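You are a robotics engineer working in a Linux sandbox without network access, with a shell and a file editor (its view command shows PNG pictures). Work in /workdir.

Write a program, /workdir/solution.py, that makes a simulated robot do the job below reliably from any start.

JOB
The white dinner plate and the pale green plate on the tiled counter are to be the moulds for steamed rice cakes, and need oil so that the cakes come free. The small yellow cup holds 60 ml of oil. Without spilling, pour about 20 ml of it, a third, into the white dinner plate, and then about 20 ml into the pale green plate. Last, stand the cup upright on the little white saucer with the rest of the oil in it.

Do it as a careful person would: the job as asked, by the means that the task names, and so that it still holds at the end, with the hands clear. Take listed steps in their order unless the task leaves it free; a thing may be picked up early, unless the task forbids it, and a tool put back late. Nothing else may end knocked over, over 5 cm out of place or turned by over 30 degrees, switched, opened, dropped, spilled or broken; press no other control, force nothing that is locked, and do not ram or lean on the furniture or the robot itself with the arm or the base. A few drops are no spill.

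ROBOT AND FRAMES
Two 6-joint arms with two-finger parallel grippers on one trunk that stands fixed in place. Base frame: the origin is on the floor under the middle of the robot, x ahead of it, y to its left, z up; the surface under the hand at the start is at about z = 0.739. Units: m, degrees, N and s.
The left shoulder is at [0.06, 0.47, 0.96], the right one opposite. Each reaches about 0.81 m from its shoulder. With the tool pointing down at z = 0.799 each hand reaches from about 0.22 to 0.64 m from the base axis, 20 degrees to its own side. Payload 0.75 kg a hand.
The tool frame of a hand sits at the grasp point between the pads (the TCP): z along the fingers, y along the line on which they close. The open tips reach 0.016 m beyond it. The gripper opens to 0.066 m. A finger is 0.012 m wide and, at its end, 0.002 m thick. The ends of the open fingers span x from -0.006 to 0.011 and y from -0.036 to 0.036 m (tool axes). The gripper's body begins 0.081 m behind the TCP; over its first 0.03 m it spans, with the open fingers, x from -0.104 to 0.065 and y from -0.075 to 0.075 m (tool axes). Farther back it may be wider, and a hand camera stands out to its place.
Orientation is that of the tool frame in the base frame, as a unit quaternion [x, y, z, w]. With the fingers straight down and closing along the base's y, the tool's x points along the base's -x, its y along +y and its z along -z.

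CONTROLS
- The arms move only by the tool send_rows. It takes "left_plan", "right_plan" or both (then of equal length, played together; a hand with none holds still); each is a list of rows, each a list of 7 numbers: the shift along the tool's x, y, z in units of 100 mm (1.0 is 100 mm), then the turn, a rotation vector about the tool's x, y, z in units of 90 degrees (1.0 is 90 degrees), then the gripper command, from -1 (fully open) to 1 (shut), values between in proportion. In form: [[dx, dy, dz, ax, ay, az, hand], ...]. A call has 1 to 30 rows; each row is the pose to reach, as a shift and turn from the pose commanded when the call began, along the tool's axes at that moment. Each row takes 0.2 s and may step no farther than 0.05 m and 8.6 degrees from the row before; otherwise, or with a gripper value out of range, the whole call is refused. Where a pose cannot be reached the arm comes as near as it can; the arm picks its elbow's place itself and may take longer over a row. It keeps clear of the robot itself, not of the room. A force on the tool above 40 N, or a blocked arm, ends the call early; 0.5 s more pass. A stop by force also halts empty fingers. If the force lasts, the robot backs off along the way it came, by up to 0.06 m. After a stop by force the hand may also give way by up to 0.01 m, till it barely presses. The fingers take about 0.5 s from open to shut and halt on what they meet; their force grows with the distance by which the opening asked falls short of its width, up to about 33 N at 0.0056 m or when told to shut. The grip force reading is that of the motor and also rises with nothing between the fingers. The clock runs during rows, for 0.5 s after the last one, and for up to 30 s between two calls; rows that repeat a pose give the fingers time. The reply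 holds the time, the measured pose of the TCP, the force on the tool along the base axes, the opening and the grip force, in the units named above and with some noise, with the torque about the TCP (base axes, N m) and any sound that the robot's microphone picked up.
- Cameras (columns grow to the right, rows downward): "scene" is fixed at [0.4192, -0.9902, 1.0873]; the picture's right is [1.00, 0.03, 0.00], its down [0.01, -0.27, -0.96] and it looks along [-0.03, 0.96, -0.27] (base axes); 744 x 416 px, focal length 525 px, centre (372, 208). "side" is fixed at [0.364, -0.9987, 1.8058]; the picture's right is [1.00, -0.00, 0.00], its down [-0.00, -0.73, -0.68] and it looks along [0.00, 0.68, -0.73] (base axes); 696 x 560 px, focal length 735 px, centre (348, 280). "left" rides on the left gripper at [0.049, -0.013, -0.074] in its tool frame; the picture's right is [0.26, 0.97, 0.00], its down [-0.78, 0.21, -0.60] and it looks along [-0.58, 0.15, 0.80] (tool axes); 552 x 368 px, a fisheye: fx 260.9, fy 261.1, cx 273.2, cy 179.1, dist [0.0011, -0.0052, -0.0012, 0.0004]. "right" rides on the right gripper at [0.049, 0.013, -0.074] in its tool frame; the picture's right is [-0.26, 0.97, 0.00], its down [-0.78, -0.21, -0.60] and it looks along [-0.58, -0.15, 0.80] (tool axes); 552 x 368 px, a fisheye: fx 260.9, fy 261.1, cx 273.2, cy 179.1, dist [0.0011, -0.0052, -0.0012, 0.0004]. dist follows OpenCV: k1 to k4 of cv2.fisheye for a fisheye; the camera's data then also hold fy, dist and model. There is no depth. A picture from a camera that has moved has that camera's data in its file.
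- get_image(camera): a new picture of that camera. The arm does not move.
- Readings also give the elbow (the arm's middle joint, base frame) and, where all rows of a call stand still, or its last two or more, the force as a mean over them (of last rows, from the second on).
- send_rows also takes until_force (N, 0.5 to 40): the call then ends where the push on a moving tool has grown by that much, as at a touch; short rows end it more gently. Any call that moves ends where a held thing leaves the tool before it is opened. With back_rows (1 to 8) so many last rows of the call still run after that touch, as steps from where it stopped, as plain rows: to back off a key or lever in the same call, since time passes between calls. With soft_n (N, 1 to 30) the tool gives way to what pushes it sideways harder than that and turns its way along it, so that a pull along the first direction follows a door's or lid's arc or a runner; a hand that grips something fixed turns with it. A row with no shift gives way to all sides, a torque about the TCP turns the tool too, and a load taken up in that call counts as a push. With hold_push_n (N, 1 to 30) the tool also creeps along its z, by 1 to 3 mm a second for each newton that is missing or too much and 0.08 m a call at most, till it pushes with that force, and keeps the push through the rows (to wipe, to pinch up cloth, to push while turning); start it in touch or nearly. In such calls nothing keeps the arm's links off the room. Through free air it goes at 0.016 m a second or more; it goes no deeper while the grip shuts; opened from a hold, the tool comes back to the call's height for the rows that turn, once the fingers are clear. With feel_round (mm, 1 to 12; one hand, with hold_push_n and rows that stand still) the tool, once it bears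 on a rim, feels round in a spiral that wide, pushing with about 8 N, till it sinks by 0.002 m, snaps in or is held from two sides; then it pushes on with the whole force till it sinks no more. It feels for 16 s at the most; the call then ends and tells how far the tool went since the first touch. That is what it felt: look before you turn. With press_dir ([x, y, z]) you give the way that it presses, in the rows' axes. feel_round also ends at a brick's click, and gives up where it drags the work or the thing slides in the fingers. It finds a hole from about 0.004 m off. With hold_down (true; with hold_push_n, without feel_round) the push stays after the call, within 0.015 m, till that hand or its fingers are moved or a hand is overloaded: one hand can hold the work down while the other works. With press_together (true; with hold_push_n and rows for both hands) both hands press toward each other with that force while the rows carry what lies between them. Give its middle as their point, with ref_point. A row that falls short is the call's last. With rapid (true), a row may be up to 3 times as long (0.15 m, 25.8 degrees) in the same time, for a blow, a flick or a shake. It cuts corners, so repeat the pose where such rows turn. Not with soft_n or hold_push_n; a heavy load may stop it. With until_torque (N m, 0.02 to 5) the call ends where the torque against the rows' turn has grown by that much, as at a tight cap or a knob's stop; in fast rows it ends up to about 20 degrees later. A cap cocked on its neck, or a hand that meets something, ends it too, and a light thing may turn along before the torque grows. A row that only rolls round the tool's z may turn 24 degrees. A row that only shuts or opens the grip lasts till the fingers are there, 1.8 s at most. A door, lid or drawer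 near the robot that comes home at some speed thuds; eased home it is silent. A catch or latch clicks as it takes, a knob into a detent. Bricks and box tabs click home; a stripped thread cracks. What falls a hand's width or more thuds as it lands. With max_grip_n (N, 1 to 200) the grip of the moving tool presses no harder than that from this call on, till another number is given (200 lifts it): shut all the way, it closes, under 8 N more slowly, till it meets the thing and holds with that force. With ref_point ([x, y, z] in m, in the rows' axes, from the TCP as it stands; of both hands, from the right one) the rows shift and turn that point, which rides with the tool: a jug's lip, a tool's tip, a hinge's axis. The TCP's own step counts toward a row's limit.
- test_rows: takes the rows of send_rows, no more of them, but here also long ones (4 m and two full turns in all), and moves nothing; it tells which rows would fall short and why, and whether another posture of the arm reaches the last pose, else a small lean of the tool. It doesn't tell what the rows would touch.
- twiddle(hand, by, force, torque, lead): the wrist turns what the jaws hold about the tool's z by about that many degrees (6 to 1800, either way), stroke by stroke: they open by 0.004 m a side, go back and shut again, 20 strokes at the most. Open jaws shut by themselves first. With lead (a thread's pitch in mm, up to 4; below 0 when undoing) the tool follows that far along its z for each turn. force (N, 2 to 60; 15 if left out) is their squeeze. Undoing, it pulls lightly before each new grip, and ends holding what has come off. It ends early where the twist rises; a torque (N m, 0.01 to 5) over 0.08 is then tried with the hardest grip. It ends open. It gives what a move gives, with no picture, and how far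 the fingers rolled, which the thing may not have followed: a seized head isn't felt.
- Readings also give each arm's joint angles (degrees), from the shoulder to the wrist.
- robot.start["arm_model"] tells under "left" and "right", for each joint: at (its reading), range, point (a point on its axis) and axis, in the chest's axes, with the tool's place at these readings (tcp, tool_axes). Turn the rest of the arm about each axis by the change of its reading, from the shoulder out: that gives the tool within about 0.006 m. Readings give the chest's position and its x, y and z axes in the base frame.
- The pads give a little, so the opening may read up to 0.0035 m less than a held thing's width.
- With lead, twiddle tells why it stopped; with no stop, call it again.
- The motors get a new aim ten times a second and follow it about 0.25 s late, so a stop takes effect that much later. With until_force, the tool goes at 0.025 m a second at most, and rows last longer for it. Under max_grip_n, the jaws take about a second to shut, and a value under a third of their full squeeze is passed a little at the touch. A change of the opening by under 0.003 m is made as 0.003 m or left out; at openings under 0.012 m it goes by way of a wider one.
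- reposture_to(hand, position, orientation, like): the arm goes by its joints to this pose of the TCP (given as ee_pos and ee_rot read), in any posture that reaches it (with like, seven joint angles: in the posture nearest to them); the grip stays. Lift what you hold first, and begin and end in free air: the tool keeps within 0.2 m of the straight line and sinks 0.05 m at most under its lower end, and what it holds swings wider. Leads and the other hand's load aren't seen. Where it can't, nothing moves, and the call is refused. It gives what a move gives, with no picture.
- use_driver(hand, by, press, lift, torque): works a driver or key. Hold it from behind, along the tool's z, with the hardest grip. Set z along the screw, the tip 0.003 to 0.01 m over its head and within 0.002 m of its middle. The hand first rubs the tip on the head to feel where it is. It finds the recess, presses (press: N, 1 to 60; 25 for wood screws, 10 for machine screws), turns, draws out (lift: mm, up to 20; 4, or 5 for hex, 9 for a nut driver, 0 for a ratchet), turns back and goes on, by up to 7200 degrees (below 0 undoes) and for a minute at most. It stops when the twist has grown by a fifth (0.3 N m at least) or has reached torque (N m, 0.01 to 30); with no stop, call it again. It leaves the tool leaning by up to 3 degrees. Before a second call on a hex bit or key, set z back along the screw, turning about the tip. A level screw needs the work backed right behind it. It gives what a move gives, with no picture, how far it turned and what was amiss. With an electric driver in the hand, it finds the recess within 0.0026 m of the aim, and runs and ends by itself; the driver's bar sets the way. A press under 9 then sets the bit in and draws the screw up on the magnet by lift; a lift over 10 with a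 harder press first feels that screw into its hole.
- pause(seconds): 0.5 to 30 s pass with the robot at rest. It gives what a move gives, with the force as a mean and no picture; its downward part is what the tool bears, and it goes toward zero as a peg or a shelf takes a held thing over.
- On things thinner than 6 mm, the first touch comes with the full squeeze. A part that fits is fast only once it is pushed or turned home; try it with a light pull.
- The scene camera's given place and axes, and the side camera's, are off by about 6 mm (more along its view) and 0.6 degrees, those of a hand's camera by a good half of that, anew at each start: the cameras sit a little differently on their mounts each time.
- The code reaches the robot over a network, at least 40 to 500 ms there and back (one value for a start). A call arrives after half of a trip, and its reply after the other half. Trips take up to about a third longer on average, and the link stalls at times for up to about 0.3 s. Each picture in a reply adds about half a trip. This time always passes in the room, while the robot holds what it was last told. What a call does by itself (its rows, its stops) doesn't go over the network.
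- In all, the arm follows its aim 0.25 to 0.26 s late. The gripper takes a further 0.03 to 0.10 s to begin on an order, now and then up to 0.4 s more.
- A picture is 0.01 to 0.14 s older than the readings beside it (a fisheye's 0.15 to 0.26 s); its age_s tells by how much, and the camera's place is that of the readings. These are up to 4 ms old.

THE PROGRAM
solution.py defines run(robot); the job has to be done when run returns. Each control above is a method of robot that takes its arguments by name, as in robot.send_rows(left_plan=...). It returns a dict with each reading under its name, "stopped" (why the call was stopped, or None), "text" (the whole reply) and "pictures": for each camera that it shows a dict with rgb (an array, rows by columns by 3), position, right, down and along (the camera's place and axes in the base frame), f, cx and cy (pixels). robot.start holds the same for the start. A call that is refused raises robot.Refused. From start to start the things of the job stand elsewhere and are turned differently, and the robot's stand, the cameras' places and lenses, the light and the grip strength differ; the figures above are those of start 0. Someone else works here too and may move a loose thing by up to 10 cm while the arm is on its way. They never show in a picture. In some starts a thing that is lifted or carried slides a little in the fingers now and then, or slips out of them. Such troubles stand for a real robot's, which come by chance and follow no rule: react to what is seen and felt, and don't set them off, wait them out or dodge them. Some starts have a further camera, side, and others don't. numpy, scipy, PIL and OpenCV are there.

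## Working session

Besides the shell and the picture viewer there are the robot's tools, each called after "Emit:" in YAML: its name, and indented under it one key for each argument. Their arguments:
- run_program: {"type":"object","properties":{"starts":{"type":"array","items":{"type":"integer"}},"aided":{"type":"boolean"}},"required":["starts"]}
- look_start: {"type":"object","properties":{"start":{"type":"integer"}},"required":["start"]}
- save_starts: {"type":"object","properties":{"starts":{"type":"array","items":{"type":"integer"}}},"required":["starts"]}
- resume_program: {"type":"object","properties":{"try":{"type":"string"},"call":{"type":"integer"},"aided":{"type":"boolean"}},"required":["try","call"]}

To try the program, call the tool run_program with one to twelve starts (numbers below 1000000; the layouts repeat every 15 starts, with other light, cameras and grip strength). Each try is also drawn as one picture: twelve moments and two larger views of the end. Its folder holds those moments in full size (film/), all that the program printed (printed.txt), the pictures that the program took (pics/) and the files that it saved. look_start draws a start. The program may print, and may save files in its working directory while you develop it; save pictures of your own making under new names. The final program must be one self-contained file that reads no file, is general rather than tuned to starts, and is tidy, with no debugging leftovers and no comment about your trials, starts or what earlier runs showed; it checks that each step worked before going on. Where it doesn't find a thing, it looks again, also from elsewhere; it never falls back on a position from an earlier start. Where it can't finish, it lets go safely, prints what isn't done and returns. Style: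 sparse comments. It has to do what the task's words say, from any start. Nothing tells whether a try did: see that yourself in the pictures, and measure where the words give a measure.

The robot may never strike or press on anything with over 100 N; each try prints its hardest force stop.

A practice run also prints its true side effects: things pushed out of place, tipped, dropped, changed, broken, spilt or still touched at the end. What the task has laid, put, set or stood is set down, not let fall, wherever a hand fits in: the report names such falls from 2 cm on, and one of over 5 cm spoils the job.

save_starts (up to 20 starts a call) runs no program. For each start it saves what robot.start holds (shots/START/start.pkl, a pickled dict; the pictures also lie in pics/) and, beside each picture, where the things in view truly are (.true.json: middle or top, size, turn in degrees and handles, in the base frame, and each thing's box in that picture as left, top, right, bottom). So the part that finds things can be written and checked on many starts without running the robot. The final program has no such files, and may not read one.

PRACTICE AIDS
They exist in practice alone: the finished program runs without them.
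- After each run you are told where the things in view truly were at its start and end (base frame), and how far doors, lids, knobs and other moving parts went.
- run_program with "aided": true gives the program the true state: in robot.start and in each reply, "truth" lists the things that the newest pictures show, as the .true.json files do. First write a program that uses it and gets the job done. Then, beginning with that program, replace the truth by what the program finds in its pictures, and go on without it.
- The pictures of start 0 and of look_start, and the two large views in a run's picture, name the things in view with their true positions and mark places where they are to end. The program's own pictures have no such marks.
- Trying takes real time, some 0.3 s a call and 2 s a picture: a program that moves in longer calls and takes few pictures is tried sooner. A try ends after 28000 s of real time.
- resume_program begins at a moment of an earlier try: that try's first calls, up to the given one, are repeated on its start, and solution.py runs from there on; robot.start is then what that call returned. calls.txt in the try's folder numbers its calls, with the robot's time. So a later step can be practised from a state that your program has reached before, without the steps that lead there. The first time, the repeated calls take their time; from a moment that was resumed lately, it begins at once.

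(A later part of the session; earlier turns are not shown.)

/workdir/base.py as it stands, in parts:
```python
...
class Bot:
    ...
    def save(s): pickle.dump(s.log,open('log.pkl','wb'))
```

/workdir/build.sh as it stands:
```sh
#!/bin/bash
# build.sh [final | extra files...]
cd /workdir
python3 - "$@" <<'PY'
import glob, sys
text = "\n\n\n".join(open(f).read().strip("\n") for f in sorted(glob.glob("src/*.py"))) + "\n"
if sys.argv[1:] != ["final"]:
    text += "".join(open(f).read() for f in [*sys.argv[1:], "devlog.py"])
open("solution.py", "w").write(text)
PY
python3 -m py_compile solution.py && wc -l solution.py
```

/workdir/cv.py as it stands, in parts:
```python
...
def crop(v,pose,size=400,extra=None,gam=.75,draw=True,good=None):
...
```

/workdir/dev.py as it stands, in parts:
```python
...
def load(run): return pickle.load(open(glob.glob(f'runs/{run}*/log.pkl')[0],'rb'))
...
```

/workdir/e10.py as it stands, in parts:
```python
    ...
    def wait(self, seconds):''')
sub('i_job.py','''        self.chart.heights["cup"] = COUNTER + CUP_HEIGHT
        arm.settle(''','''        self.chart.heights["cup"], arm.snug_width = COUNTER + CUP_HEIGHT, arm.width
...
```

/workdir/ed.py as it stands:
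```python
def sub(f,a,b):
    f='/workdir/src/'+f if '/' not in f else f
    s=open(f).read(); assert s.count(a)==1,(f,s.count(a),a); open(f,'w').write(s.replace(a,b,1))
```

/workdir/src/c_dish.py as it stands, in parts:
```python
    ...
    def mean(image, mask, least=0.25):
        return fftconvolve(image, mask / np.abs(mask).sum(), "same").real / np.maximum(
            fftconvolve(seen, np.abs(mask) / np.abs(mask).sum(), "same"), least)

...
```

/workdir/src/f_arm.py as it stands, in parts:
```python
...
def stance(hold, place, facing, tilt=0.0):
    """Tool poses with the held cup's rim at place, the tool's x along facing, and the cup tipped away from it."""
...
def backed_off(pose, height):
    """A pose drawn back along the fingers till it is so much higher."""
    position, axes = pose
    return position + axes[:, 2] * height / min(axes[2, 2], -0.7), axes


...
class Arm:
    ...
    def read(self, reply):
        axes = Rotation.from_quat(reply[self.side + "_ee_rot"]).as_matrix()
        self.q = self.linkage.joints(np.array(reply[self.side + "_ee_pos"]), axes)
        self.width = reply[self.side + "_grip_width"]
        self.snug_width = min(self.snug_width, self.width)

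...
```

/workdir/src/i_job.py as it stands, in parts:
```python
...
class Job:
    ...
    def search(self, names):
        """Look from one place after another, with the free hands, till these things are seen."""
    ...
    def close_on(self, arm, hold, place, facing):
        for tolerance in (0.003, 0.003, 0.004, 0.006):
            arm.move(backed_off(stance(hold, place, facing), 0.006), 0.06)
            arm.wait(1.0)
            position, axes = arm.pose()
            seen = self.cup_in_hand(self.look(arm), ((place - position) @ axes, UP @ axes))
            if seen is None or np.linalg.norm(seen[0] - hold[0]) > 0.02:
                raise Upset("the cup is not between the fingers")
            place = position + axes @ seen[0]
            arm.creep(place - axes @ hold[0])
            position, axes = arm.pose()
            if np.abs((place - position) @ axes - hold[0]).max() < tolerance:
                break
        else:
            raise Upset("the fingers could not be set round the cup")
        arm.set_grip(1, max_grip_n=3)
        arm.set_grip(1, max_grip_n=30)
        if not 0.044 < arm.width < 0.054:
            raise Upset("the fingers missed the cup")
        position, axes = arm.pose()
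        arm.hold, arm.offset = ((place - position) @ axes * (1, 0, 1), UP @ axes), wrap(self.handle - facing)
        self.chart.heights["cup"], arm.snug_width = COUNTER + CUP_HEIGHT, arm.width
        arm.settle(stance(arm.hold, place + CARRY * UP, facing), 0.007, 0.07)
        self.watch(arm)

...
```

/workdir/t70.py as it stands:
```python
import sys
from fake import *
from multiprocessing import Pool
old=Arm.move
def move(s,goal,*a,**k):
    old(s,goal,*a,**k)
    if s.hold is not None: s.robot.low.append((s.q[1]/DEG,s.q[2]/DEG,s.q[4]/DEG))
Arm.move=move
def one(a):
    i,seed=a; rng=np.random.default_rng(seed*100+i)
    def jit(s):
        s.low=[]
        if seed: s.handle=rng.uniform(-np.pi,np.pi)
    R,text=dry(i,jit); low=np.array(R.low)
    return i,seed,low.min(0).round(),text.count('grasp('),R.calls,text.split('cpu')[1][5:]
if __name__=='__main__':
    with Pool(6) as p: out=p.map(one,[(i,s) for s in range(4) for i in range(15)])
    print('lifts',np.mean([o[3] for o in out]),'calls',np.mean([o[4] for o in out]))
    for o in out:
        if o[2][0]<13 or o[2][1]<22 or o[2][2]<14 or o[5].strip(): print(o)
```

View /workdir/runs/027_start94/film.png

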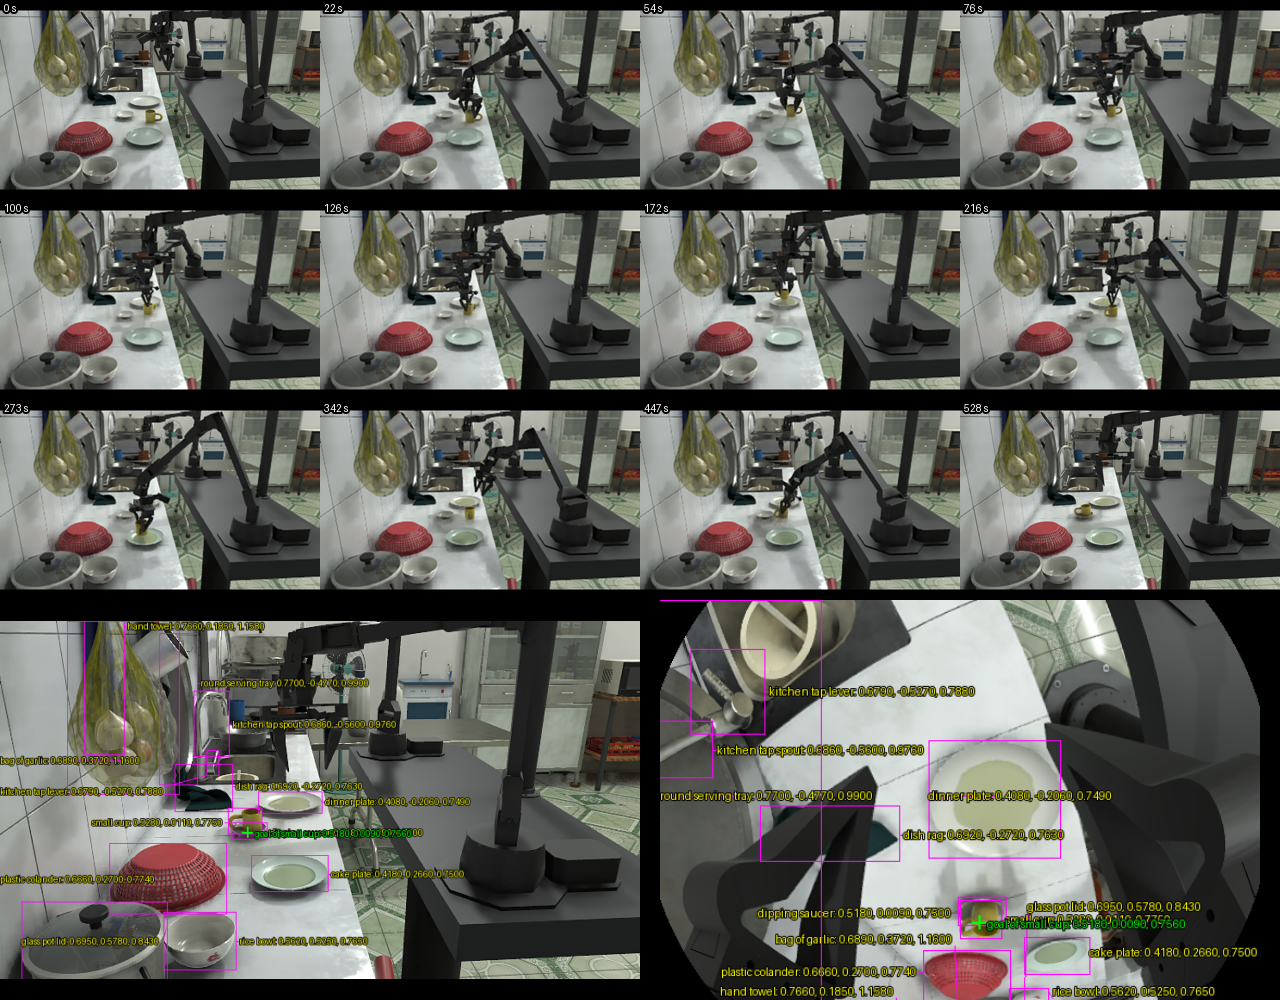

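```bash
cd /workdir && n=$(grep -n "EXC close_on" runs/027_start87/trace.txt | cut -d: -f1) && sed -n "$((n-17)),$((n+1))p" runs/027_start87/trace.txt | cut -c1-200
cat > t75.py <<'E'
import sys,glob,re,numpy as np
D=[]
for d in sorted(x for g in sys.argv[1:] for x in glob.glob(f'runs/{g}_*')):
    L=open(d+'/trace.txt').read().split('\n'); first=False; n=0
    for l in L:
        if 'PLAN grasp' in l: lean=float(re.search(r'lean (\S+)',l).group(1))
        if 'CLOSE ON' in l: n=0
        if ' pic ' in l: mode=l.split()[5]
        if 'move' in l: mv=l
        if 'in hand' in l and 'None' not in l:
            a=[np.array(x.split(),float) for x in re.findall(r'\[([^\]]*)\]',l)]
            dep=lambda m,ax:(m-[4,0,10])@np.array([*np.radians(ax),-np.sqrt(1-np.sum(np.radians(ax)**2))])
            if mode=='close_on': first=True; n+=1
            elif mode=='watch' and first:
                first=False; want=28-7*abs(np.sin(np.radians(lean))); ax=np.array([*np.radians(a[1]),-np.sqrt(1-np.sum(np.radians(a[1])**2))])
                off=(a[0]-[4,0,10]-dep(a[0],a[1])*ax)[0]
                D.append((lean,n,dep(a[2],a[3])-want,dep(a[0],a[1])-want,off,float(re.findall(r'err \[([^\]]*)\]',mv)[0].split()[2])))
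D=np.array(D); D=D[np.abs(D[:,2]-D[:,3])<6]
for m in (D[:,0]<=16,D[:,0]>16): print(m.sum(),'lean,n,depth err grip,lifted,off,lift err',D[m].mean(0).round(1),D[m].std(0).round(1),D[m].min(0).round(1),D[m].max(0).round(1))
E
python3 t75.py 027; ls runs/027_start90 runs/027_start90/film; ls runs/027_start90/pics | tail -4
```

```text
  8   16.2 pic 4 right pick_up None
  8   16.2     cup seen [425.0 37.0 797.0] [424.0 38.0 795.0]  sd 1.8 dq [0.7 -0.2 -1.1 -2.2 -1.3 1.7]
  8   16.2     up [-0.5 0.4] True dq [0.7 -0.2 -1.1 -2.1 -1.3 1.7]
  8   16.2     cup True handle -144
  8   16.2 CLOSE ON [424.0 38.0 795.0]
  9   18.6   move right n=7 to [424.0 38.0 785.0] err [0.4 0.3 2.3] [-0.3 -0.1 -0.0] q [52.0 15.0 27.0 8.0 70.0 -32.0] lead [0.1 0.0 0.6 0.7 -1.0 0.0] w 0.0661
 11   20.2 pic 5 right close_on None
 11   20.2     in hand ('[1.8 0.7 -7.8]', '[-12.2 0.4]') guess [0.1 0.3 -7.8] [-11.8 -0.2]
 13   23.7   move right n=3 to [424.0 37.0 785.0] err [-1.2 1.1 -5.0] [-0.0 0.1 0.1] q [52.0 16.0 29.0 8.0 68.0 -32.0] lead [-0.2 2.3 0.5 0.2 -0.2 -0.1] w 0.0661
 15   25.3 pic 6 right close_on None
 15   25.3     in hand ('[-1.9 -1.0 -14.6]', '[-12.2 0.6]') guess [-1.6 -1.2 -14.6] [-11.9 0.1]
 20   34.3   move right n=3 to [424.0 37.0 785.0] err [-0.7 0.3 -1.5] [-0.1 0.2 0.0] q [52.0 16.0 29.0 8.0 69.0 -32.0] lead [-0.0 2.3 0.8 0.1 0.0 -0.2] w 0.0661
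 22   35.9 pic 7 right close_on None
 22   35.9     in hand ('[-1.6 -1.0 -10.9]', '[-11.9 0.5]') guess [-1.9 -0.9 -10.9] [-11.7 0.2]
 27   44.9   move right n=3 to [424.0 37.0 785.0] err [-0.1 1.7 -3.3] [0.1 -0.2 0.2] q [52.0 16.0 29.0 8.0 68.0 -32.0] lead [-0.2 2.5 1.0 0.2 -0.3 0.0] w 0.0661
 29   46.5 pic 8 right close_on None
 29   46.5     in hand ('[-0.5 -0.2 -12.9]', '[-12.4 0.2]') guess [-0.5 -0.2 -12.9] [-12.1 -0.2]
 33   54.2 EXC close_on Upset('the fingers could not be set round the cup')
 35   57.5   move right n=7 to [423.0 23.0 873.0] err [-3.0 0.5 -2.3] [-0.2 0.3 -0.1] q [51.0 28.0 35.0 8.0 73.0 -32.0] lead [-0.3 2.2 0.3 0.1 0.3 -0.5] w 0.0661
31 lean,n,depth err grip,lifted,off,lift err [2.8 1.  1.1 1.  1.3 1. ] [5.5 0.  1.2 1.2 1.4 2.5] [-6.   1.  -1.7 -2.1 -1.5 -2.4] [16.   1.   3.8  3.8  4.5  5.9]
13 lean,n,depth err grip,lifted,off,lift err [29.2  1.  -0.6 -0.8  0.8  1.1] [6.2 0.  1.  1.2 1.  1.8] [20.   1.  -2.2 -3.2 -0.7 -1.7] [40.   1.   1.3  1.2  2.3  4.3]
runs/027_start90:
calls.txt
film
film.png
log.pkl
pics
printed.txt
solution.py
trace.txt

runs/027_start90/film:
00_0s.png
01_20s.png
02_31s.png
03_48s.png
04_68s.png
05_85s.png
06_98s.png
07_121s.png
08_148s.png
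09_179s.png
10_202s.png
11_236s.png
147_right.json
147_right.png
158_right.json
158_right.png
```

```bash
cd /workdir && python3 - <<'E'
from PIL import Image
import glob
ims=[]
for s in (88,90,97,91):
    f=sorted(glob.glob(f'runs/027_start{s}/film/*.png'))[-1]; im=Image.open(f).convert('RGB'); print(im.size)
    import numpy as np
    a=np.array(im).astype(int); y=(np.minimum(a[...,0],a[...,1])-a[...,2]>55); y[:int(a.shape[0]*.42)]=0
    ys,xs=np.nonzero(y); cx,cy=int(np.median(xs)),int(np.median(ys))
    ims.append(im.crop((cx-45,cy-35,cx+45,cy+35)).resize((540,420),Image.LANCZOS))
out=Image.new('RGB',(1080,840))
for i,im in enumerate(ims): out.paste(im,(i%2*540,i//2*420))
out.save('v/m.png')
E
python3 - <<'E'
import pickle,glob
for d in sorted(glob.glob('/workdir/runs/022_*')):
    L=pickle.load(open(d+'/log.pkl','rb'))
    t=[x['truth'] for x in L if x['kind']=='look'][-1]
    c,s=t['small cup'],t['dipping saucer']; print(d[-8:],c['centre'],c['yaw'],c.get('tilt'),s['centre'],[k for k in c if k not in('centre','yaw','name')])
E
```

```text
(640, 400)
(640, 400)
(640, 400)
(640, 400)
_start10 [0.589, 0.08, 0.775] -92.0 1 [0.589, 0.089, 0.75] ['size', 'tilt', 'foot_top_z', 'handles']
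_start12 [0.582, -0.038, 0.776] -10.0 3 [0.571, -0.041, 0.75] ['size', 'tilt', 'foot_top_z', 'handles']
_start13 [0.594, 0.077, 0.776] 14.0 1 [0.586, 0.076, 0.75] ['size', 'tilt', 'foot_top_z', 'handles']
_start15 [0.618, -0.13, 0.776] -24.0 2 [0.61, -0.128, 0.75] ['size', 'tilt', 'foot_top_z', 'handles']
2_start2 [0.616, 0.038, 0.775] -81.0 1 [0.614, 0.048, 0.75] ['size', 'tilt', 'foot_top_z', 'handles']
2_start3 [0.63, -0.142, 0.776] -20.0 1 [0.622, -0.141, 0.75] ['size', 'tilt', 'foot_top_z', 'handles']
2_start5 [0.533, 0.067, 0.775] 13.0 1 [0.524, 0.066, 0.75] ['size', 'tilt', 'foot_top_z', 'handles']
2_start6 [0.677, 0.123, 0.775] 35.0 1 [0.668, 0.119, 0.75] ['size', 'tilt', 'foot_top_z', 'handles']
_start61 [0.363, 0.002, 0.757] 175.0 88 [0.507, 0.002, 0.75] ['size', 'tilt', 'foot_top_z', 'handles']
_start67 [0.537, 0.013, 0.775] 95.0 1 [0.539, 0.003, 0.75] ['size', 'tilt', 'foot_top_z', 'handles']
2_start8 [0.592, -0.018, 0.775] -18.0 1 [0.583, -0.015, 0.75] ['size', 'tilt', 'foot_top_z', 'handles']
2_start9 [0.594, 0.123, 0.777] -79.0 3 [0.589, 0.132, 0.75] ['size', 'tilt', 'foot_top_z', 'handles']
```

View /workdir/v/m.png

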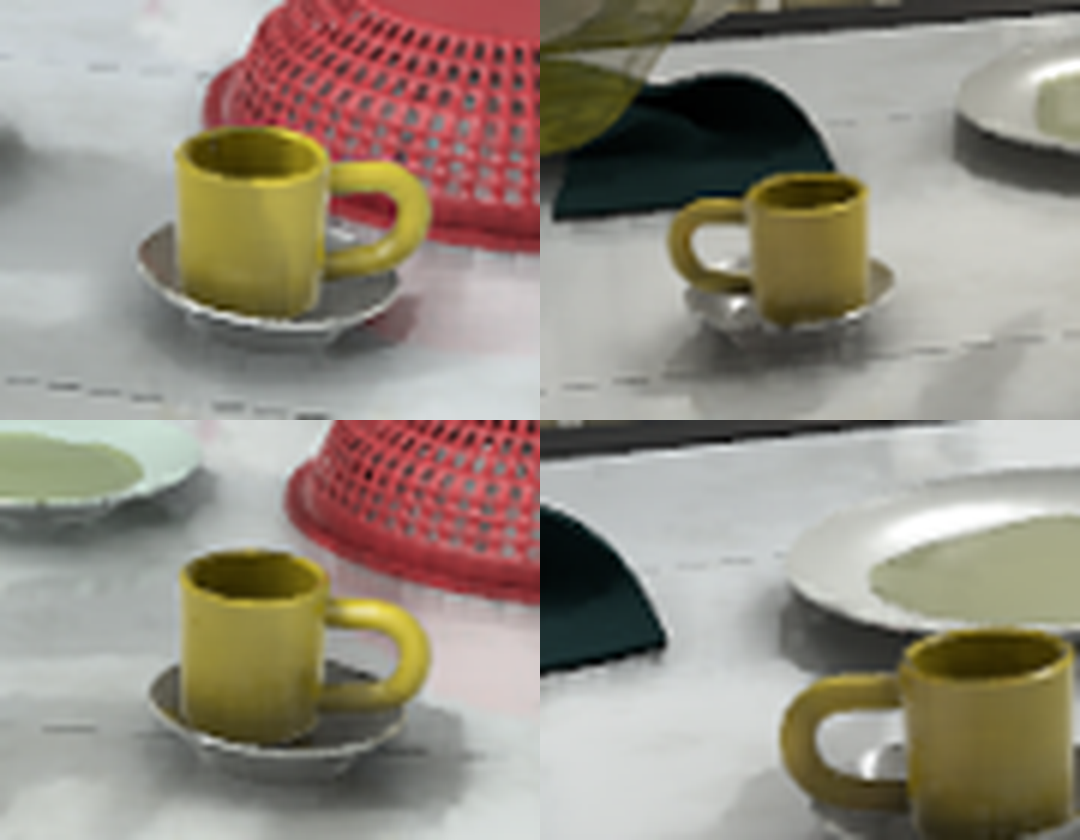

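```bash
cd /workdir && python3 - <<'E'
from ed import sub
sub('i_job.py','for tolerance in (0.003, 0.003, 0.004, 0.006):','for tolerance in (0.004, 0.004, 0.006):')
sub('i_job.py','''            if np.abs((place - position) @ axes - hold[0]).max() < tolerance:
                break
''','''            if np.abs((place - position) @ axes - hold[0]).max() < tolerance:
                break
            arm.move(backed_off(stance(hold, place, facing), 0.03), 0.06)
''')
E
python3 t70.py && ./build.sh
```

```text
lifts 3.216666666666667 calls 100.48333333333333
1514 solution.py
```

Emit:
run_program:
  starts: [99,100,101,102,103,104,105,106,107,108,109,110]

```text
start 99: the program ran to its end; ended at 394 s after 184 calls; force stops 0; side effects: none; picture: runs/028_start99/film.png
truly, at the start (base frame, m): small cup middle [0.399, 0.074, 0.767], turned 34.0 degrees; dinner plate middle [0.44, -0.159, 0.749], turned 37.0 degrees; cake plate middle [0.368, 0.36, 0.75], turned -82.0 degrees; dipping saucer middle [0.588, 0.137, 0.75], turned 83.0 degrees; bag of garlic middle [0.689, 0.422, 1.16], turned -90.0 degrees; plastic colander middle [0.666, 0.32, 0.774], turned -90.0 degrees; hand towel middle [0.766, 0.235, 1.158], its own corners [[0.751, 0.3, 1.059], [0.764, 0.168, 1.107], [0.775, 0.178, 1.069], [0.785, 0.296, 1.107]], 17% lying open; rice bowl middle [0.562, 0.575, 0.765], turned -60.0 degrees; seasoning tub middle [0.62, 0.545, 1.331], turned -90.0 degrees; tub lid middle [0.62, 0.545, 1.371], turned -90.0 degrees; dish rag middle [0.692, -0.221, 0.763], its own corners [[0.717, -0.133, 0.742], [0.711, -0.269, 0.742], [0.732, -0.281, 0.844], [0.581, -0.15, 0.743]], 43% lying open; glass pot lid middle [0.695, 0.628, 0.843], turned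 -90.0 degrees; steel dipper middle [0.752, -0.038, 1.262], turned 0.0 degrees
truly, at the end (base frame, m): small cup middle [0.598, 0.14, 0.776], turned 23.0 degrees; dinner plate middle [0.44, -0.159, 0.749], turned 37.0 degrees; cake plate middle [0.368, 0.36, 0.75], turned -82.0 degrees; dipping saucer middle [0.59, 0.138, 0.75], turned 80.0 degrees; bag of garlic middle [0.689, 0.422, 1.16], turned -90.0 degrees; kitchen tap spout middle [0.686, -0.51, 0.976], turned to 0.0 degrees (shut -45.0, open 25.0); plastic colander middle [0.666, 0.32, 0.774], turned -90.0 degrees; rice bowl middle [0.562, 0.575, 0.765], turned -60.0 degrees; kitchen tap lever middle [0.679, -0.477, 0.788], turned to 0.0 degrees (shut 0.0, open 50.0); round serving tray middle [0.77, -0.427, 0.99], turned -90.0 degrees; seasoning tub middle [0.62, 0.545, 1.331], turned -90.0 degrees; hand towel middle [0.766, 0.235, 1.158], its own corners [[0.751, 0.3, 1.059], [0.764, 0.168, 1.107], [0.775, 0.178, 1.069], [0.785, 0.296, 1.107]], 17% lying open; dish rag middle [0.692, -0.221, 0.763], its own corners [[0.717, -0.133, 0.742], [0.711, -0.269, 0.742], [0.732, -0.281, 0.844], [0.581, -0.15, 0.743]], 43% lying open
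truly, parts that move: kitchen tap spout turns from -45 (shut) to 25 (open) degrees: 0 at the start, 0 to 0 on the way, 0 at the end; kitchen tap lever turns from 0 (shut) to 50 (open) degrees: 0 at the start, 0 to 0 on the way, 0 at the end; infrared hob dial turns from 0 (shut) to 180 (open) degrees: 0 at the start, 0 to 0 on the way, 0 at the end
poured {'dinner plate': 18.9, 'green plate': 19.5} left 20.7 t 394.2 real 1754 []

start 100: the program ran to its end; ended at 277 s after 155 calls; force stops 0; side effects: none; picture: runs/028_start100/film.png
truly, at the start (base frame, m): small cup middle [0.418, 0.035, 0.767], turned -17.0 degrees; dinner plate middle [0.407, -0.204, 0.749], turned -26.0 degrees; cake plate middle [0.418, 0.261, 0.75], turned 167.0 degrees; dipping saucer middle [0.587, 0.091, 0.75], turned 84.0 degrees; steel dipper middle [0.752, -0.038, 1.262], turned 0.0 degrees
truly, at the end (base frame, m): small cup middle [0.598, 0.093, 0.776], turned 24.0 degrees; dinner plate middle [0.407, -0.204, 0.749], turned -26.0 degrees; cake plate middle [0.418, 0.261, 0.75], turned 167.0 degrees; dipping saucer middle [0.59, 0.091, 0.75], turned 81.0 degrees; bag of garlic middle [0.689, 0.422, 1.16], turned -90.0 degrees; kitchen tap spout middle [0.686, -0.51, 0.976], turned to 0.0 degrees (shut -45.0, open 25.0); plastic colander middle [0.666, 0.32, 0.774], turned -90.0 degrees; rice bowl middle [0.562, 0.575, 0.765], turned -60.0 degrees; kitchen tap lever middle [0.679, -0.477, 0.788], turned to 0.0 degrees (shut 0.0, open 50.0); round serving tray middle [0.77, -0.427, 0.99], turned -90.0 degrees; hand towel middle [0.766, 0.235, 1.158], its own corners [[0.751, 0.299, 1.059], [0.764, 0.167, 1.107], [0.775, 0.178, 1.069],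 [0.785, 0.295, 1.107]], 17% lying open; dish rag middle [0.692, -0.222, 0.763], its own corners [[0.717, -0.133, 0.742], [0.711, -0.269, 0.742], [0.732, -0.282, 0.844], [0.581, -0.15, 0.743]], 43% lying open
truly, parts that move: kitchen tap spout turns from -45 (shut) to 25 (open) degrees: 0 at the start, 0 to 0 on the way, 0 at the end; kitchen tap lever turns from 0 (shut) to 50 (open) degrees: 0 at the start, 0 to 0 on the way, 0 at the end
poured {'dinner plate': 19.0, 'green plate': 18.9} left 21.1 t 276.9 real 1268 []

start 101: the program ran to its end; ended at 302 s after 138 calls; force stops 0; side effects: none; picture: runs/028_start101/film.png
truly, at the start (base frame, m): small cup middle [0.446, -0.022, 0.767], turned -98.0 degrees; dinner plate middle [0.421, -0.263, 0.749], turned 77.0 degrees; cake plate middle [0.393, 0.226, 0.75], turned 143.0 degrees; dipping saucer middle [0.612, -0.154, 0.75], turned 91.0 degrees; steel dipper middle [0.752, -0.138, 1.262], turned 0.0 degrees; hand towel middle [0.762, -0.231, 1.187], its own corners [[0.739, -0.185, 1.139], [0.756, -0.296, 1.051], [0.766, -0.228, 1.367], [0.781, -0.186, 1.13]], 19% lying open
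truly, at the end (base frame, m): small cup middle [0.626, -0.154, 0.777], turned -22.0 degrees; dinner plate middle [0.421, -0.263, 0.749], turned 77.0 degrees; cake plate middle [0.393, 0.226, 0.75], turned 143.0 degrees; dipping saucer middle [0.617, -0.155, 0.75], turned 93.0 degrees; bag of garlic middle [0.689, 0.322, 1.16], turned -90.0 degrees; rice bowl middle [0.562, 0.475, 0.765], turned -60.0 degrees; kitchen tap spout middle [0.686, -0.61, 0.976], turned to 0.0 degrees (shut -45.0, open 25.0); dish rag middle [0.692, -0.322, 0.763], its own corners [[0.717, -0.233, 0.742], [0.711, -0.369, 0.742], [0.731, -0.382, 0.844], [0.581, -0.25, 0.743]], 43% lying open; plastic colander middle [0.666, 0.22, 0.774], turned -90.0 degrees; glass pot lid middle [0.695, 0.528, 0.843], turned -90.0 degrees; infrared hob dial middle [0.41, 0.699, 0.769], turned to 0.0 degrees (shut 0.0, open 180.0); round serving tray middle [0.77, -0.527, 0.99], turned -90.0 degrees; hand towel middle [0.762, -0.231, 1.187], its own corners [[0.739, -0.185, 1.139], [0.756, -0.296, 1.051], [0.766, -0.228, 1.367], [0.781, -0.186, 1.13]], 19% lying open; kitchen tap lever middle [0.679, -0.577, 0.788], turned to 0.0 degrees (shut 0.0, open 50.0); small steel pot middle [0.695, 0.528, 0.78], turned -55.0 degrees
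truly, parts that move: kitchen tap spout turns from -45 (shut) to 25 (open) degrees: 0 at the start, 0 to 0 on the way, 0 at the end; kitchen tap lever turns from 0 (shut) to 50 (open) degrees: 0 at the start, 0 to 0 on the way, 0 at the end; infrared hob dial turns from 0 (shut) to 180 (open) degrees: 0 at the start, 0 to 0 on the way, 0 at the end
poured {'dinner plate': 19.2, 'green plate': 18.9} left 21.3 t 301.7 real 1279 []

start 102: the program ran to its end; ended at 241 s after 131 calls; force stops 0; side effects: none; picture: runs/028_start102/film.png
truly, at the start (base frame, m): small cup middle [0.4, 0.028, 0.767], turned -143.0 degrees; dinner plate middle [0.416, -0.242, 0.749], turned 159.0 degrees; cake plate middle [0.381, 0.209, 0.75], turned -4.0 degrees; dipping saucer middle [0.573, -0.042, 0.75], turned -2.0 degrees
truly, at the end (base frame, m): small cup middle [0.586, -0.039, 0.776], turned -10.0 degrees; dinner plate middle [0.416, -0.242, 0.749], turned 159.0 degrees; cake plate middle [0.381, 0.209, 0.75], turned -4.0 degrees; dipping saucer middle [0.576, -0.042, 0.75], turned -2.0 degrees; bag of garlic middle [0.689, 0.372, 1.16], turned -90.0 degrees; rice bowl middle [0.562, 0.525, 0.765], turned -60.0 degrees; kitchen tap spout middle [0.686, -0.56, 0.976], turned to 0.0 degrees (shut -45.0, open 25.0); plastic colander middle [0.666, 0.27, 0.774], turned -90.0 degrees; kitchen tap lever middle [0.679, -0.527, 0.788], turned to 0.0 degrees (shut 0.0, open 50.0); round serving tray middle [0.77, -0.477, 0.99], turned -90.0 degrees; dish rag middle [0.692, -0.272, 0.763], its own corners [[0.717, -0.183, 0.742], [0.711, -0.319, 0.742], [0.731, -0.332, 0.844], [0.581, -0.2, 0.743]], 43% lying open; glass pot lid middle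 [0.695, 0.578, 0.843], turned -90.0 degrees
truly, parts that move: kitchen tap lever turns from 0 (shut) to 50 (open) degrees: 0 at the start, 0 to 0 on the way, 0 at the end; kitchen tap spout turns from -45 (shut) to 25 (open) degrees: 0 at the start, 0 to 0 on the way, 0 at the end
poured {'dinner plate': 19.5, 'green plate': 18.9} left 20.8 t 240.5 real 1086 []

start 103: the program ran to its end; ended at 237 s after 125 calls; force stops 0; side effects: none; picture: runs/028_start103/film.png
truly, at the start (base frame, m): small cup middle [0.428, -0.005, 0.767], turned -24.0 degrees; dinner plate middle [0.46, -0.185, 0.749], turned 93.0 degrees; cake plate middle [0.395, 0.187, 0.75], turned 86.0 degrees; dipping saucer middle [0.581, 0.078, 0.75], turned -17.0 degrees; bag of garlic middle [0.689, 0.372, 1.16], turned -90.0 degrees; steel dipper middle [0.752, -0.088, 1.262], turned 0.0 degrees
truly, at the end (base frame, m): small cup middle [0.585, 0.066, 0.777], turned -81.0 degrees; dinner plate middle [0.46, -0.185, 0.749], turned 93.0 degrees; cake plate middle [0.395, 0.187, 0.75], turned 86.0 degrees; dipping saucer middle [0.582, 0.075, 0.75], turned -17.0 degrees; bag of garlic middle [0.689, 0.372, 1.16], turned -90.0 degrees; rice bowl middle [0.562, 0.525, 0.765], turned -60.0 degrees; kitchen tap spout middle [0.686, -0.56, 0.976], turned to 0.0 degrees (shut -45.0, open 25.0); plastic colander middle [0.666, 0.27, 0.774], turned -90.0 degrees; round serving tray middle [0.77, -0.477, 0.99], turned -90.0 degrees; kitchen tap lever middle [0.679, -0.527, 0.788], turned to 0.0 degrees (shut 0.0, open 50.0); dish rag middle [0.692, -0.271, 0.763], its own corners [[0.717, -0.183, 0.742], [0.711, -0.319, 0.742], [0.732, -0.331, 0.844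], [0.581, -0.2, 0.743]], 43% lying open; glass pot lid middle [0.695, 0.578, 0.843], turned -90.0 degrees
truly, parts that move: kitchen tap spout turns from -45 (shut) to 25 (open) degrees: 0 at the start, 0 to 0 on the way, 0 at the end; kitchen tap lever turns from 0 (shut) to 50 (open) degrees: 0 at the start, 0 to 0 on the way, 0 at the end
poured {'dinner plate': 20.4, 'green plate': 18.6} left 20.7 t 236.4 real 1024 []

start 104: the program ran to its end; ended at 287 s after 158 calls; force stops 0; side effects: none; picture: runs/028_start104/film.png
truly, at the start (base frame, m): small cup middle [0.438, 0.083, 0.767], turned 69.0 degrees; dinner plate middle [0.445, -0.232, 0.749], turned 31.0 degrees; cake plate middle [0.422, 0.25, 0.75], turned 92.0 degrees; dipping saucer middle [0.54, 0.054, 0.75], turned 8.0 degrees; plastic colander middle [0.666, 0.27, 0.774], turned -90.0 degrees; bag of garlic middle [0.689, 0.372, 1.16], turned -90.0 degrees; hand towel middle [0.766, 0.185, 1.158], its own corners [[0.751, 0.249, 1.059], [0.764, 0.117, 1.107], [0.775, 0.128, 1.069], [0.785, 0.245, 1.107]], 17% lying open; rice bowl middle [0.562, 0.525, 0.765], turned -60.0 degrees; steel dipper middle [0.752, -0.088, 1.262], turned 0.0 degrees
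truly, at the end (base frame, m): small cup middle [0.553, 0.052, 0.775], turned 15.0 degrees; dinner plate middle [0.445, -0.232, 0.749], turned 31.0 degrees; cake plate middle [0.422, 0.25, 0.75], turned 92.0 degrees; dipping saucer middle [0.543, 0.052, 0.75], turned 10.0 degrees; bag of garlic middle [0.689, 0.372, 1.16], turned -90.0 degrees; rice bowl middle [0.562, 0.525, 0.765], turned -60.0 degrees; kitchen tap spout middle [0.686, -0.56, 0.976], turned to 0.0 degrees (shut -45.0, open 25.0); plastic colander middle [0.666, 0.27, 0.774], turned -90.0 degrees; round serving tray middle [0.77, -0.477, 0.99], turned -90.0 degrees; kitchen tap lever middle [0.679, -0.527, 0.788], turned to 0.0 degrees (shut 0.0, open 50.0); dish rag middle [0.692, -0.272, 0.763], its own corners [[0.717, -0.183, 0.742], [0.711, -0.319, 0.742], [0.731, -0.332, 0.844], [0.581, -0.2, 0.743]], 43% lying open; glass pot lid middle [0.695, 0.578, 0.843], turned -90.0 degrees; hand towel middle [0.766, 0.185, 1.158], its own corners [[0.751, 0.249, 1.059], [0.764, 0.117, 1.107], [0.775, 0.128, 1.069], [0.785, 0.245, 1.107]], 17% lying open
truly, parts that move: kitchen tap spout turns from -45 (shut) to 25 (open) degrees: 0 at the start, 0 to 0 on the way, 0 at the end; kitchen tap lever turns from 0 (shut) to 50 (open) degrees: 0 at the start, 0 to 0 on the way, 0 at the end
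poured {'dinner plate': 20.2, 'green plate': 19.1} left 19.9 t 287.0 real 1343 []

start 105: the program ran to its end; ended at 341 s after 166 calls; force stops 0; side effects: none; picture: runs/028_start105/film.png
truly, at the start (base frame, m): small cup middle [0.337, -0.14, 0.767], turned 101.0 degrees; dinner plate middle [0.422, -0.357, 0.749], turned 127.0 degrees; cake plate middle [0.422, 0.204, 0.75], turned -81.0 degrees; dipping saucer middle [0.608, -0.127, 0.75], turned -36.0 degrees; plastic colander middle [0.666, 0.17, 0.774], turned -90.0 degrees; bag of garlic middle [0.689, 0.272, 1.16], turned -90.0 degrees
truly, at the end (base frame, m): small cup middle [0.62, -0.127, 0.777], turned -14.0 degrees; dinner plate middle [0.425, -0.365, 0.749], turned 128.0 degrees; cake plate middle [0.422, 0.204, 0.75], turned -81.0 degrees; dipping saucer middle [0.611, -0.127, 0.75], turned -37.0 degrees; rice bowl middle [0.562, 0.425, 0.765], turned -60.0 degrees; bag of garlic middle [0.689, 0.272, 1.16], turned -90.0 degrees; infrared hob dial middle [0.41, 0.649, 0.769], turned to 0.0 degrees (shut 0.0, open 180.0); glass pot lid middle [0.695, 0.478, 0.843], turned -90.0 degrees; dish rag middle [0.692, -0.372, 0.763], its own corners [[0.717, -0.283, 0.742], [0.711, -0.419, 0.742], [0.731, -0.432, 0.844], [0.581, -0.3, 0.743]], 43% lying open; small steel pot middle [0.695, 0.478, 0.78], turned -55.0 degrees; plastic colander middle [0.666, 0.17, 0.774], turned -90.0 degrees; kitchen tap spout middle [0.686, -0.66, 0.976], turned to 0.0 degrees (shut -45.0, open 25.0); hand towel middle [0.762, -0.281, 1.187], its own corners [[0.739, -0.235, 1.139], [0.756, -0.346, 1.051], [0.766, -0.278, 1.367], [0.781, -0.236, 1.13]], 19% lying open; steel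 dipper middle [0.752, -0.188, 1.262], turned 0.0 degrees
truly, parts that move: kitchen tap spout turns from -45 (shut) to 25 (open) degrees: 0 at the start, 0 to 0 on the way, 0 at the end; infrared hob dial turns from 0 (shut) to 180 (open) degrees: 0 at the start, 0 to 0 on the way, 0 at the end; kitchen tap lever turns from 0 (shut) to 50 (open) degrees: 0 at the start, 0 to 0 on the way, 0 at the end
poured {'dinner plate': 19.2, 'green plate': 18.9} left 21.1 t 340.6 real 1446 ["EXC come_over Upset('the cup slid down in the fingers')"]

start 106: the program ran to its end; ended at 225 s after 128 calls; force stops 0; side effects: none; picture: runs/028_start106/film.png
truly, at the start (base frame, m): small cup middle [0.367, -0.011, 0.767], turned 139.0 degrees; dinner plate middle [0.442, -0.218, 0.749], turned 14.0 degrees; cake plate middle [0.423, 0.245, 0.75], turned -64.0 degrees; dipping saucer middle [0.507, 0.002, 0.75], turned -48.0 degrees; bag of garlic middle [0.689, 0.372, 1.16], turned -90.0 degrees; steel dipper middle [0.752, -0.088, 1.262], turned 0.0 degrees
truly, at the end (base frame, m): small cup middle [0.519, 0.004, 0.775], turned -10.0 degrees; dinner plate middle [0.442, -0.218, 0.749], turned 14.0 degrees; cake plate middle [0.423, 0.245, 0.75], turned -64.0 degrees; dipping saucer middle [0.509, 0.003, 0.75], turned -51.0 degrees; bag of garlic middle [0.689, 0.372, 1.16], turned -90.0 degrees; rice bowl middle [0.562, 0.525, 0.765], turned -60.0 degrees; kitchen tap spout middle [0.686, -0.56, 0.976], turned to 0.0 degrees (shut -45.0, open 25.0); plastic colander middle [0.666, 0.27, 0.774], turned -90.0 degrees; round serving tray middle [0.77, -0.477, 0.99], turned -90.0 degrees; dish rag middle [0.692, -0.272, 0.763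], its own corners [[0.717, -0.183, 0.742], [0.711, -0.319, 0.742], [0.731, -0.332, 0.844], [0.581, -0.2, 0.743]], 43% lying open; kitchen tap lever middle [0.679, -0.527, 0.788], turned to 0.0 degrees (shut 0.0, open 50.0); glass pot lid middle [0.695, 0.578, 0.843], turned -90.0 degrees; hand towel middle [0.766, 0.185, 1.158], its own corners [[0.751, 0.249, 1.059], [0.764, 0.117, 1.107], [0.775, 0.128, 1.069], [0.785, 0.245, 1.107]], 17% lying open
truly, parts that move: kitchen tap spout turns from -45 (shut) to 25 (open) degrees: 0 at the start, 0 to 0 on the way, 0 at the end; kitchen tap lever turns from 0 (shut) to 50 (open) degrees: 0 at the start, 0 to 0 on the way, 0 at the end
poured {'dinner plate': 21.0, 'green plate': 18.6} left 19.3 t 225.3 real 1057 []

start 107: the program ran to its end; ended at 272 s after 154 calls; force stops 0; side effects: none; picture: runs/028_start107/film.png
truly, at the start (base frame, m): small cup middle [0.353, 0.077, 0.767], turned 161.0 degrees; dinner plate middle [0.409, -0.139, 0.749], turned -173.0 degrees; cake plate middle [0.393, 0.28, 0.75], turned -117.0 degrees; dipping saucer middle [0.613, 0.052, 0.75], turned 10.0 degrees
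truly, at the end (base frame, m): small cup middle [0.617, 0.041, 0.776], turned -84.0 degrees; dinner plate middle [0.409, -0.139, 0.749], turned -173.0 degrees; cake plate middle [0.393, 0.28, 0.75], turned -117.0 degrees; dipping saucer middle [0.613, 0.052, 0.75], turned 10.0 degrees; bag of garlic middle [0.689, 0.422, 1.16], turned -90.0 degrees; kitchen tap spout middle [0.686, -0.51, 0.976], turned to 0.0 degrees (shut -45.0, open 25.0); plastic colander middle [0.666, 0.32, 0.774], turned -90.0 degrees; rice bowl middle [0.562, 0.575, 0.765], turned -60.0 degrees; kitchen tap lever middle [0.679, -0.477, 0.788], turned to 0.0 degrees (shut 0.0, open 50.0); round serving tray middle [0.77, -0.427, 0.99], turned -90.0 degrees; seasoning tub middle [0.62, 0.545, 1.331], turned -90.0 degrees; hand towel middle [0.766, 0.235, 1.158], its own corners [[0.751, 0.3, 1.059], [0.764, 0.168, 1.107], [0.775, 0.178, 1.069], [0.785, 0.296, 1.107]], 17% lying open; dish rag middle [0.692, -0.221, 0.763], its own corners [[0.717, -0.133, 0.742], [0.711, -0.269, 0.742], [0.732, -0.281, 0.844], [0.581, -0.15, 0.743]], 43% lying open
truly, parts that move: kitchen tap spout turns from -45 (shut) to 25 (open) degrees: 0 at the start, 0 to 0 on the way, 0 at the end; kitchen tap lever turns from 0 (shut) to 50 (open) degrees: 0 at the start, 0 to 0 on the way, 0 at the end
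poured {'dinner plate': 20.0, 'green plate': 18.7} left 20.3 t 272.4 real 1254 []

start 108: the program ran to its end; ended at 258 s after 141 calls; force stops 0; side effects: none; picture: runs/028_start108/film.png
truly, at the start (base frame, m): small cup middle [0.398, 0.016, 0.767], turned -11.0 degrees; dinner plate middle [0.448, -0.342, 0.749], turned 66.0 degrees; cake plate middle [0.451, 0.213, 0.75], turned 9.0 degrees; dipping saucer middle [0.621, -0.14, 0.75], turned -78.0 degrees; plastic colander middle [0.666, 0.17, 0.774], turned -90.0 degrees; bag of garlic middle [0.689, 0.272, 1.16], turned -90.0 degrees; steel dipper middle [0.752, -0.188, 1.262], turned 0.0 degrees; hand towel middle [0.762, -0.281, 1.187], its own corners [[0.739, -0.235, 1.139], [0.756, -0.346, 1.051], [0.766, -0.278, 1.367], [0.781, -0.236, 1.13]], 19% lying open; dish rag middle [0.692, -0.372, 0.763], its own corners [[0.717, -0.283, 0.742], [0.711, -0.419, 0.742], [0.731, -0.432, 0.844], [0.581, -0.3, 0.743]], 43% lying open; rice bowl middle [0.562, 0.425, 0.765], turned -60.0 degrees; hand towel middle [0.766, 0.085, 1.158], its own corners [[0.751, 0.149, 1.059], [0.764, 0.017, 1.107], [0.775, 0.028, 1.069], [0.785, 0.145, 1.107]], 17% lying open; round serving tray middle [0.77, -0.577, 0.99], turned -90.0 degrees
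truly, at the end (base frame, m): small cup middle [0.635, -0.142, 0.776], turned -24.0 degrees; dinner plate middle [0.448, -0.342, 0.749], turned 66.0 degrees; cake plate middle [0.451, 0.213, 0.75], turned 9.0 degrees; dipping saucer middle [0.626, -0.14, 0.75], turned -79.0 degrees; rice bowl middle [0.562, 0.425, 0.765], turned -60.0 degrees; bag of garlic middle [0.689, 0.272, 1.16], turned -90.0 degrees; infrared hob dial middle [0.41, 0.649, 0.769], turned to 0.0 degrees (shut 0.0, open 180.0); glass pot lid middle [0.695, 0.478, 0.843], turned -90.0 degrees; dish rag middle [0.692, -0.372, 0.763], its own corners [[0.717, -0.283, 0.742], [0.711, -0.419, 0.742], [0.731, -0.432, 0.844], [0.581, -0.3, 0.743]], 43% lying open; small steel pot middle [0.695, 0.478, 0.78], turned -55.0 degrees; plastic colander middle [0.666, 0.17, 0.774], turned -90.0 degrees; hand towel middle [0.762, -0.281, 1.187], its own corners [[0.739, -0.235, 1.139], [0.756, -0.346, 1.051], [0.766, -0.278, 1.367], [0.781, -0.236, 1.13]], 19% lying open; kitchen tap spout middle [0.686, -0.66, 0.976], turned to 0.0 degrees (shut -45.0, open 25.0); steel dipper middle [0.752, -0.188, 1.262], turned 0.0 degrees
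truly, parts that move: kitchen tap spout turns from -45 (shut) to 25 (open) degrees: 0 at the start, 0 to 0 on the way, 0 at the end; infrared hob dial turns from 0 (shut) to 180 (open) degrees: 0 at the start, 0 to 0 on the way, 0 at the end; kitchen tap lever turns from 0 (shut) to 50 (open) degrees: 0 at the start, 0 to 0 on the way, 0 at the end
poured {'dinner plate': 19.3, 'green plate': 19.5} left 19.9 t 258.2 real 1108 []

start 109: the program ran to its end; ended at 312 s after 165 calls; force stops 0; side effects: none; picture: runs/028_start109/film.png
truly, at the start (base frame, m): small cup middle [0.368, 0.082, 0.767], turned 162.0 degrees; dinner plate middle [0.408, -0.206, 0.749], turned -171.0 degrees; cake plate middle [0.418, 0.266, 0.75], turned 27.0 degrees; dipping saucer middle [0.515, 0.011, 0.75], turned 16.0 degrees; bag of garlic middle [0.689, 0.372, 1.16], turned -90.0 degrees
truly, at the end (base frame, m): small cup middle [0.527, 0.01, 0.775], turned 11.0 degrees; dinner plate middle [0.408, -0.206, 0.749], turned -171.0 degrees; cake plate middle [0.418, 0.266, 0.75], turned 27.0 degrees; dipping saucer middle [0.518, 0.009, 0.75], turned 15.0 degrees; bag of garlic middle [0.689, 0.372, 1.16], turned -90.0 degrees; rice bowl middle [0.562, 0.525, 0.765], turned -60.0 degrees; kitchen tap spout middle [0.686, -0.56, 0.976], turned to 0.0 degrees (shut -45.0, open 25.0); plastic colander middle [0.666, 0.27, 0.774], turned -90.0 degrees; round serving tray middle [0.77, -0.477, 0.99], turned -90.0 degrees; kitchen tap lever middle [0.679, -0.527, 0.788], turned to 0.0 degrees (shut 0.0, open 50.0); dish rag middle [0.692, -0.272, 0.763], its own corners [[0.717, -0.183, 0.742], [0.711, -0.319, 0.742], [0.731, -0.332, 0.844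], [0.581, -0.2, 0.743]], 43% lying open; glass pot lid middle [0.695, 0.578, 0.843], turned -90.0 degrees; hand towel middle [0.766, 0.185, 1.158], its own corners [[0.751, 0.249, 1.059], [0.764, 0.117, 1.107], [0.775, 0.128, 1.069], [0.785, 0.245, 1.107]], 17% lying open
truly, parts that move: kitchen tap spout turns from -45 (shut) to 25 (open) degrees: 0 at the start, 0 to 0 on the way, 0 at the end; kitchen tap lever turns from 0 (shut) to 50 (open) degrees: 0 at the start, 0 to 0 on the way, 0 at the end
poured {'dinner plate': 20.0, 'green plate': 20.2} left 19.7 t 312.4 real 1490 []

start 110: the program ran to its end; ended at 248 s after 130 calls; force stops 0; side effects: none; picture: runs/028_start110/film.png
truly, at the start (base frame, m): small cup middle [0.365, 0.067, 0.767], turned 130.0 degrees; dinner plate middle [0.399, -0.181, 0.749], turned -173.0 degrees; cake plate middle [0.403, 0.278, 0.75], turned -52.0 degrees; dipping saucer middle [0.522, 0.066, 0.75], turned -72.0 degrees; dish rag middle [0.692, -0.221, 0.763], its own corners [[0.717, -0.133, 0.742], [0.711, -0.269, 0.742], [0.732, -0.281, 0.844], [0.581, -0.15, 0.743]], 43% lying open
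truly, at the end (base frame, m): small cup middle [0.536, 0.068, 0.776], turned 16.0 degrees; dinner plate middle [0.399, -0.181, 0.749], turned -173.0 degrees; cake plate middle [0.403, 0.278, 0.75], turned -52.0 degrees; dipping saucer middle [0.526, 0.068, 0.75], turned -80.0 degrees; bag of garlic middle [0.689, 0.422, 1.16], turned -90.0 degrees; kitchen tap spout middle [0.686, -0.51, 0.976], turned to 0.0 degrees (shut -45.0, open 25.0); plastic colander middle [0.666, 0.32, 0.774], turned -90.0 degrees; rice bowl middle [0.562, 0.575, 0.765], turned -60.0 degrees; kitchen tap lever middle [0.679, -0.477, 0.788], turned to 0.0 degrees (shut 0.0, open 50.0); round serving tray middle [0.77, -0.427, 0.99], turned -90.0 degrees; seasoning tub middle [0.62, 0.545, 1.331], turned -90.0 degrees; hand towel middle [0.766, 0.235, 1.158], its own corners [[0.751, 0.3, 1.059], [0.764, 0.168, 1.107], [0.775, 0.178, 1.069], [0.785, 0.296, 1.107]], 17% lying open; dish rag middle [0.692, -0.221, 0.763], its own corners [[0.717, -0.133, 0.742], [0.711, -0.269, 0.742], [0.732, -0.281, 0.844], [0.581, -0.15, 0.743]], 43% lying open
truly, parts that move: kitchen tap spout turns from -45 (shut) to 25 (open) degrees: 0 at the start, 0 to 0 on the way, 0 at the end; kitchen tap lever turns from 0 (shut) to 50 (open) degrees: 0 at the start, 0 to 0 on the way, 0 at the end
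poured {'dinner plate': 19.7, 'green plate': 18.6} left 20.8 t 247.4 real 1047 []
```

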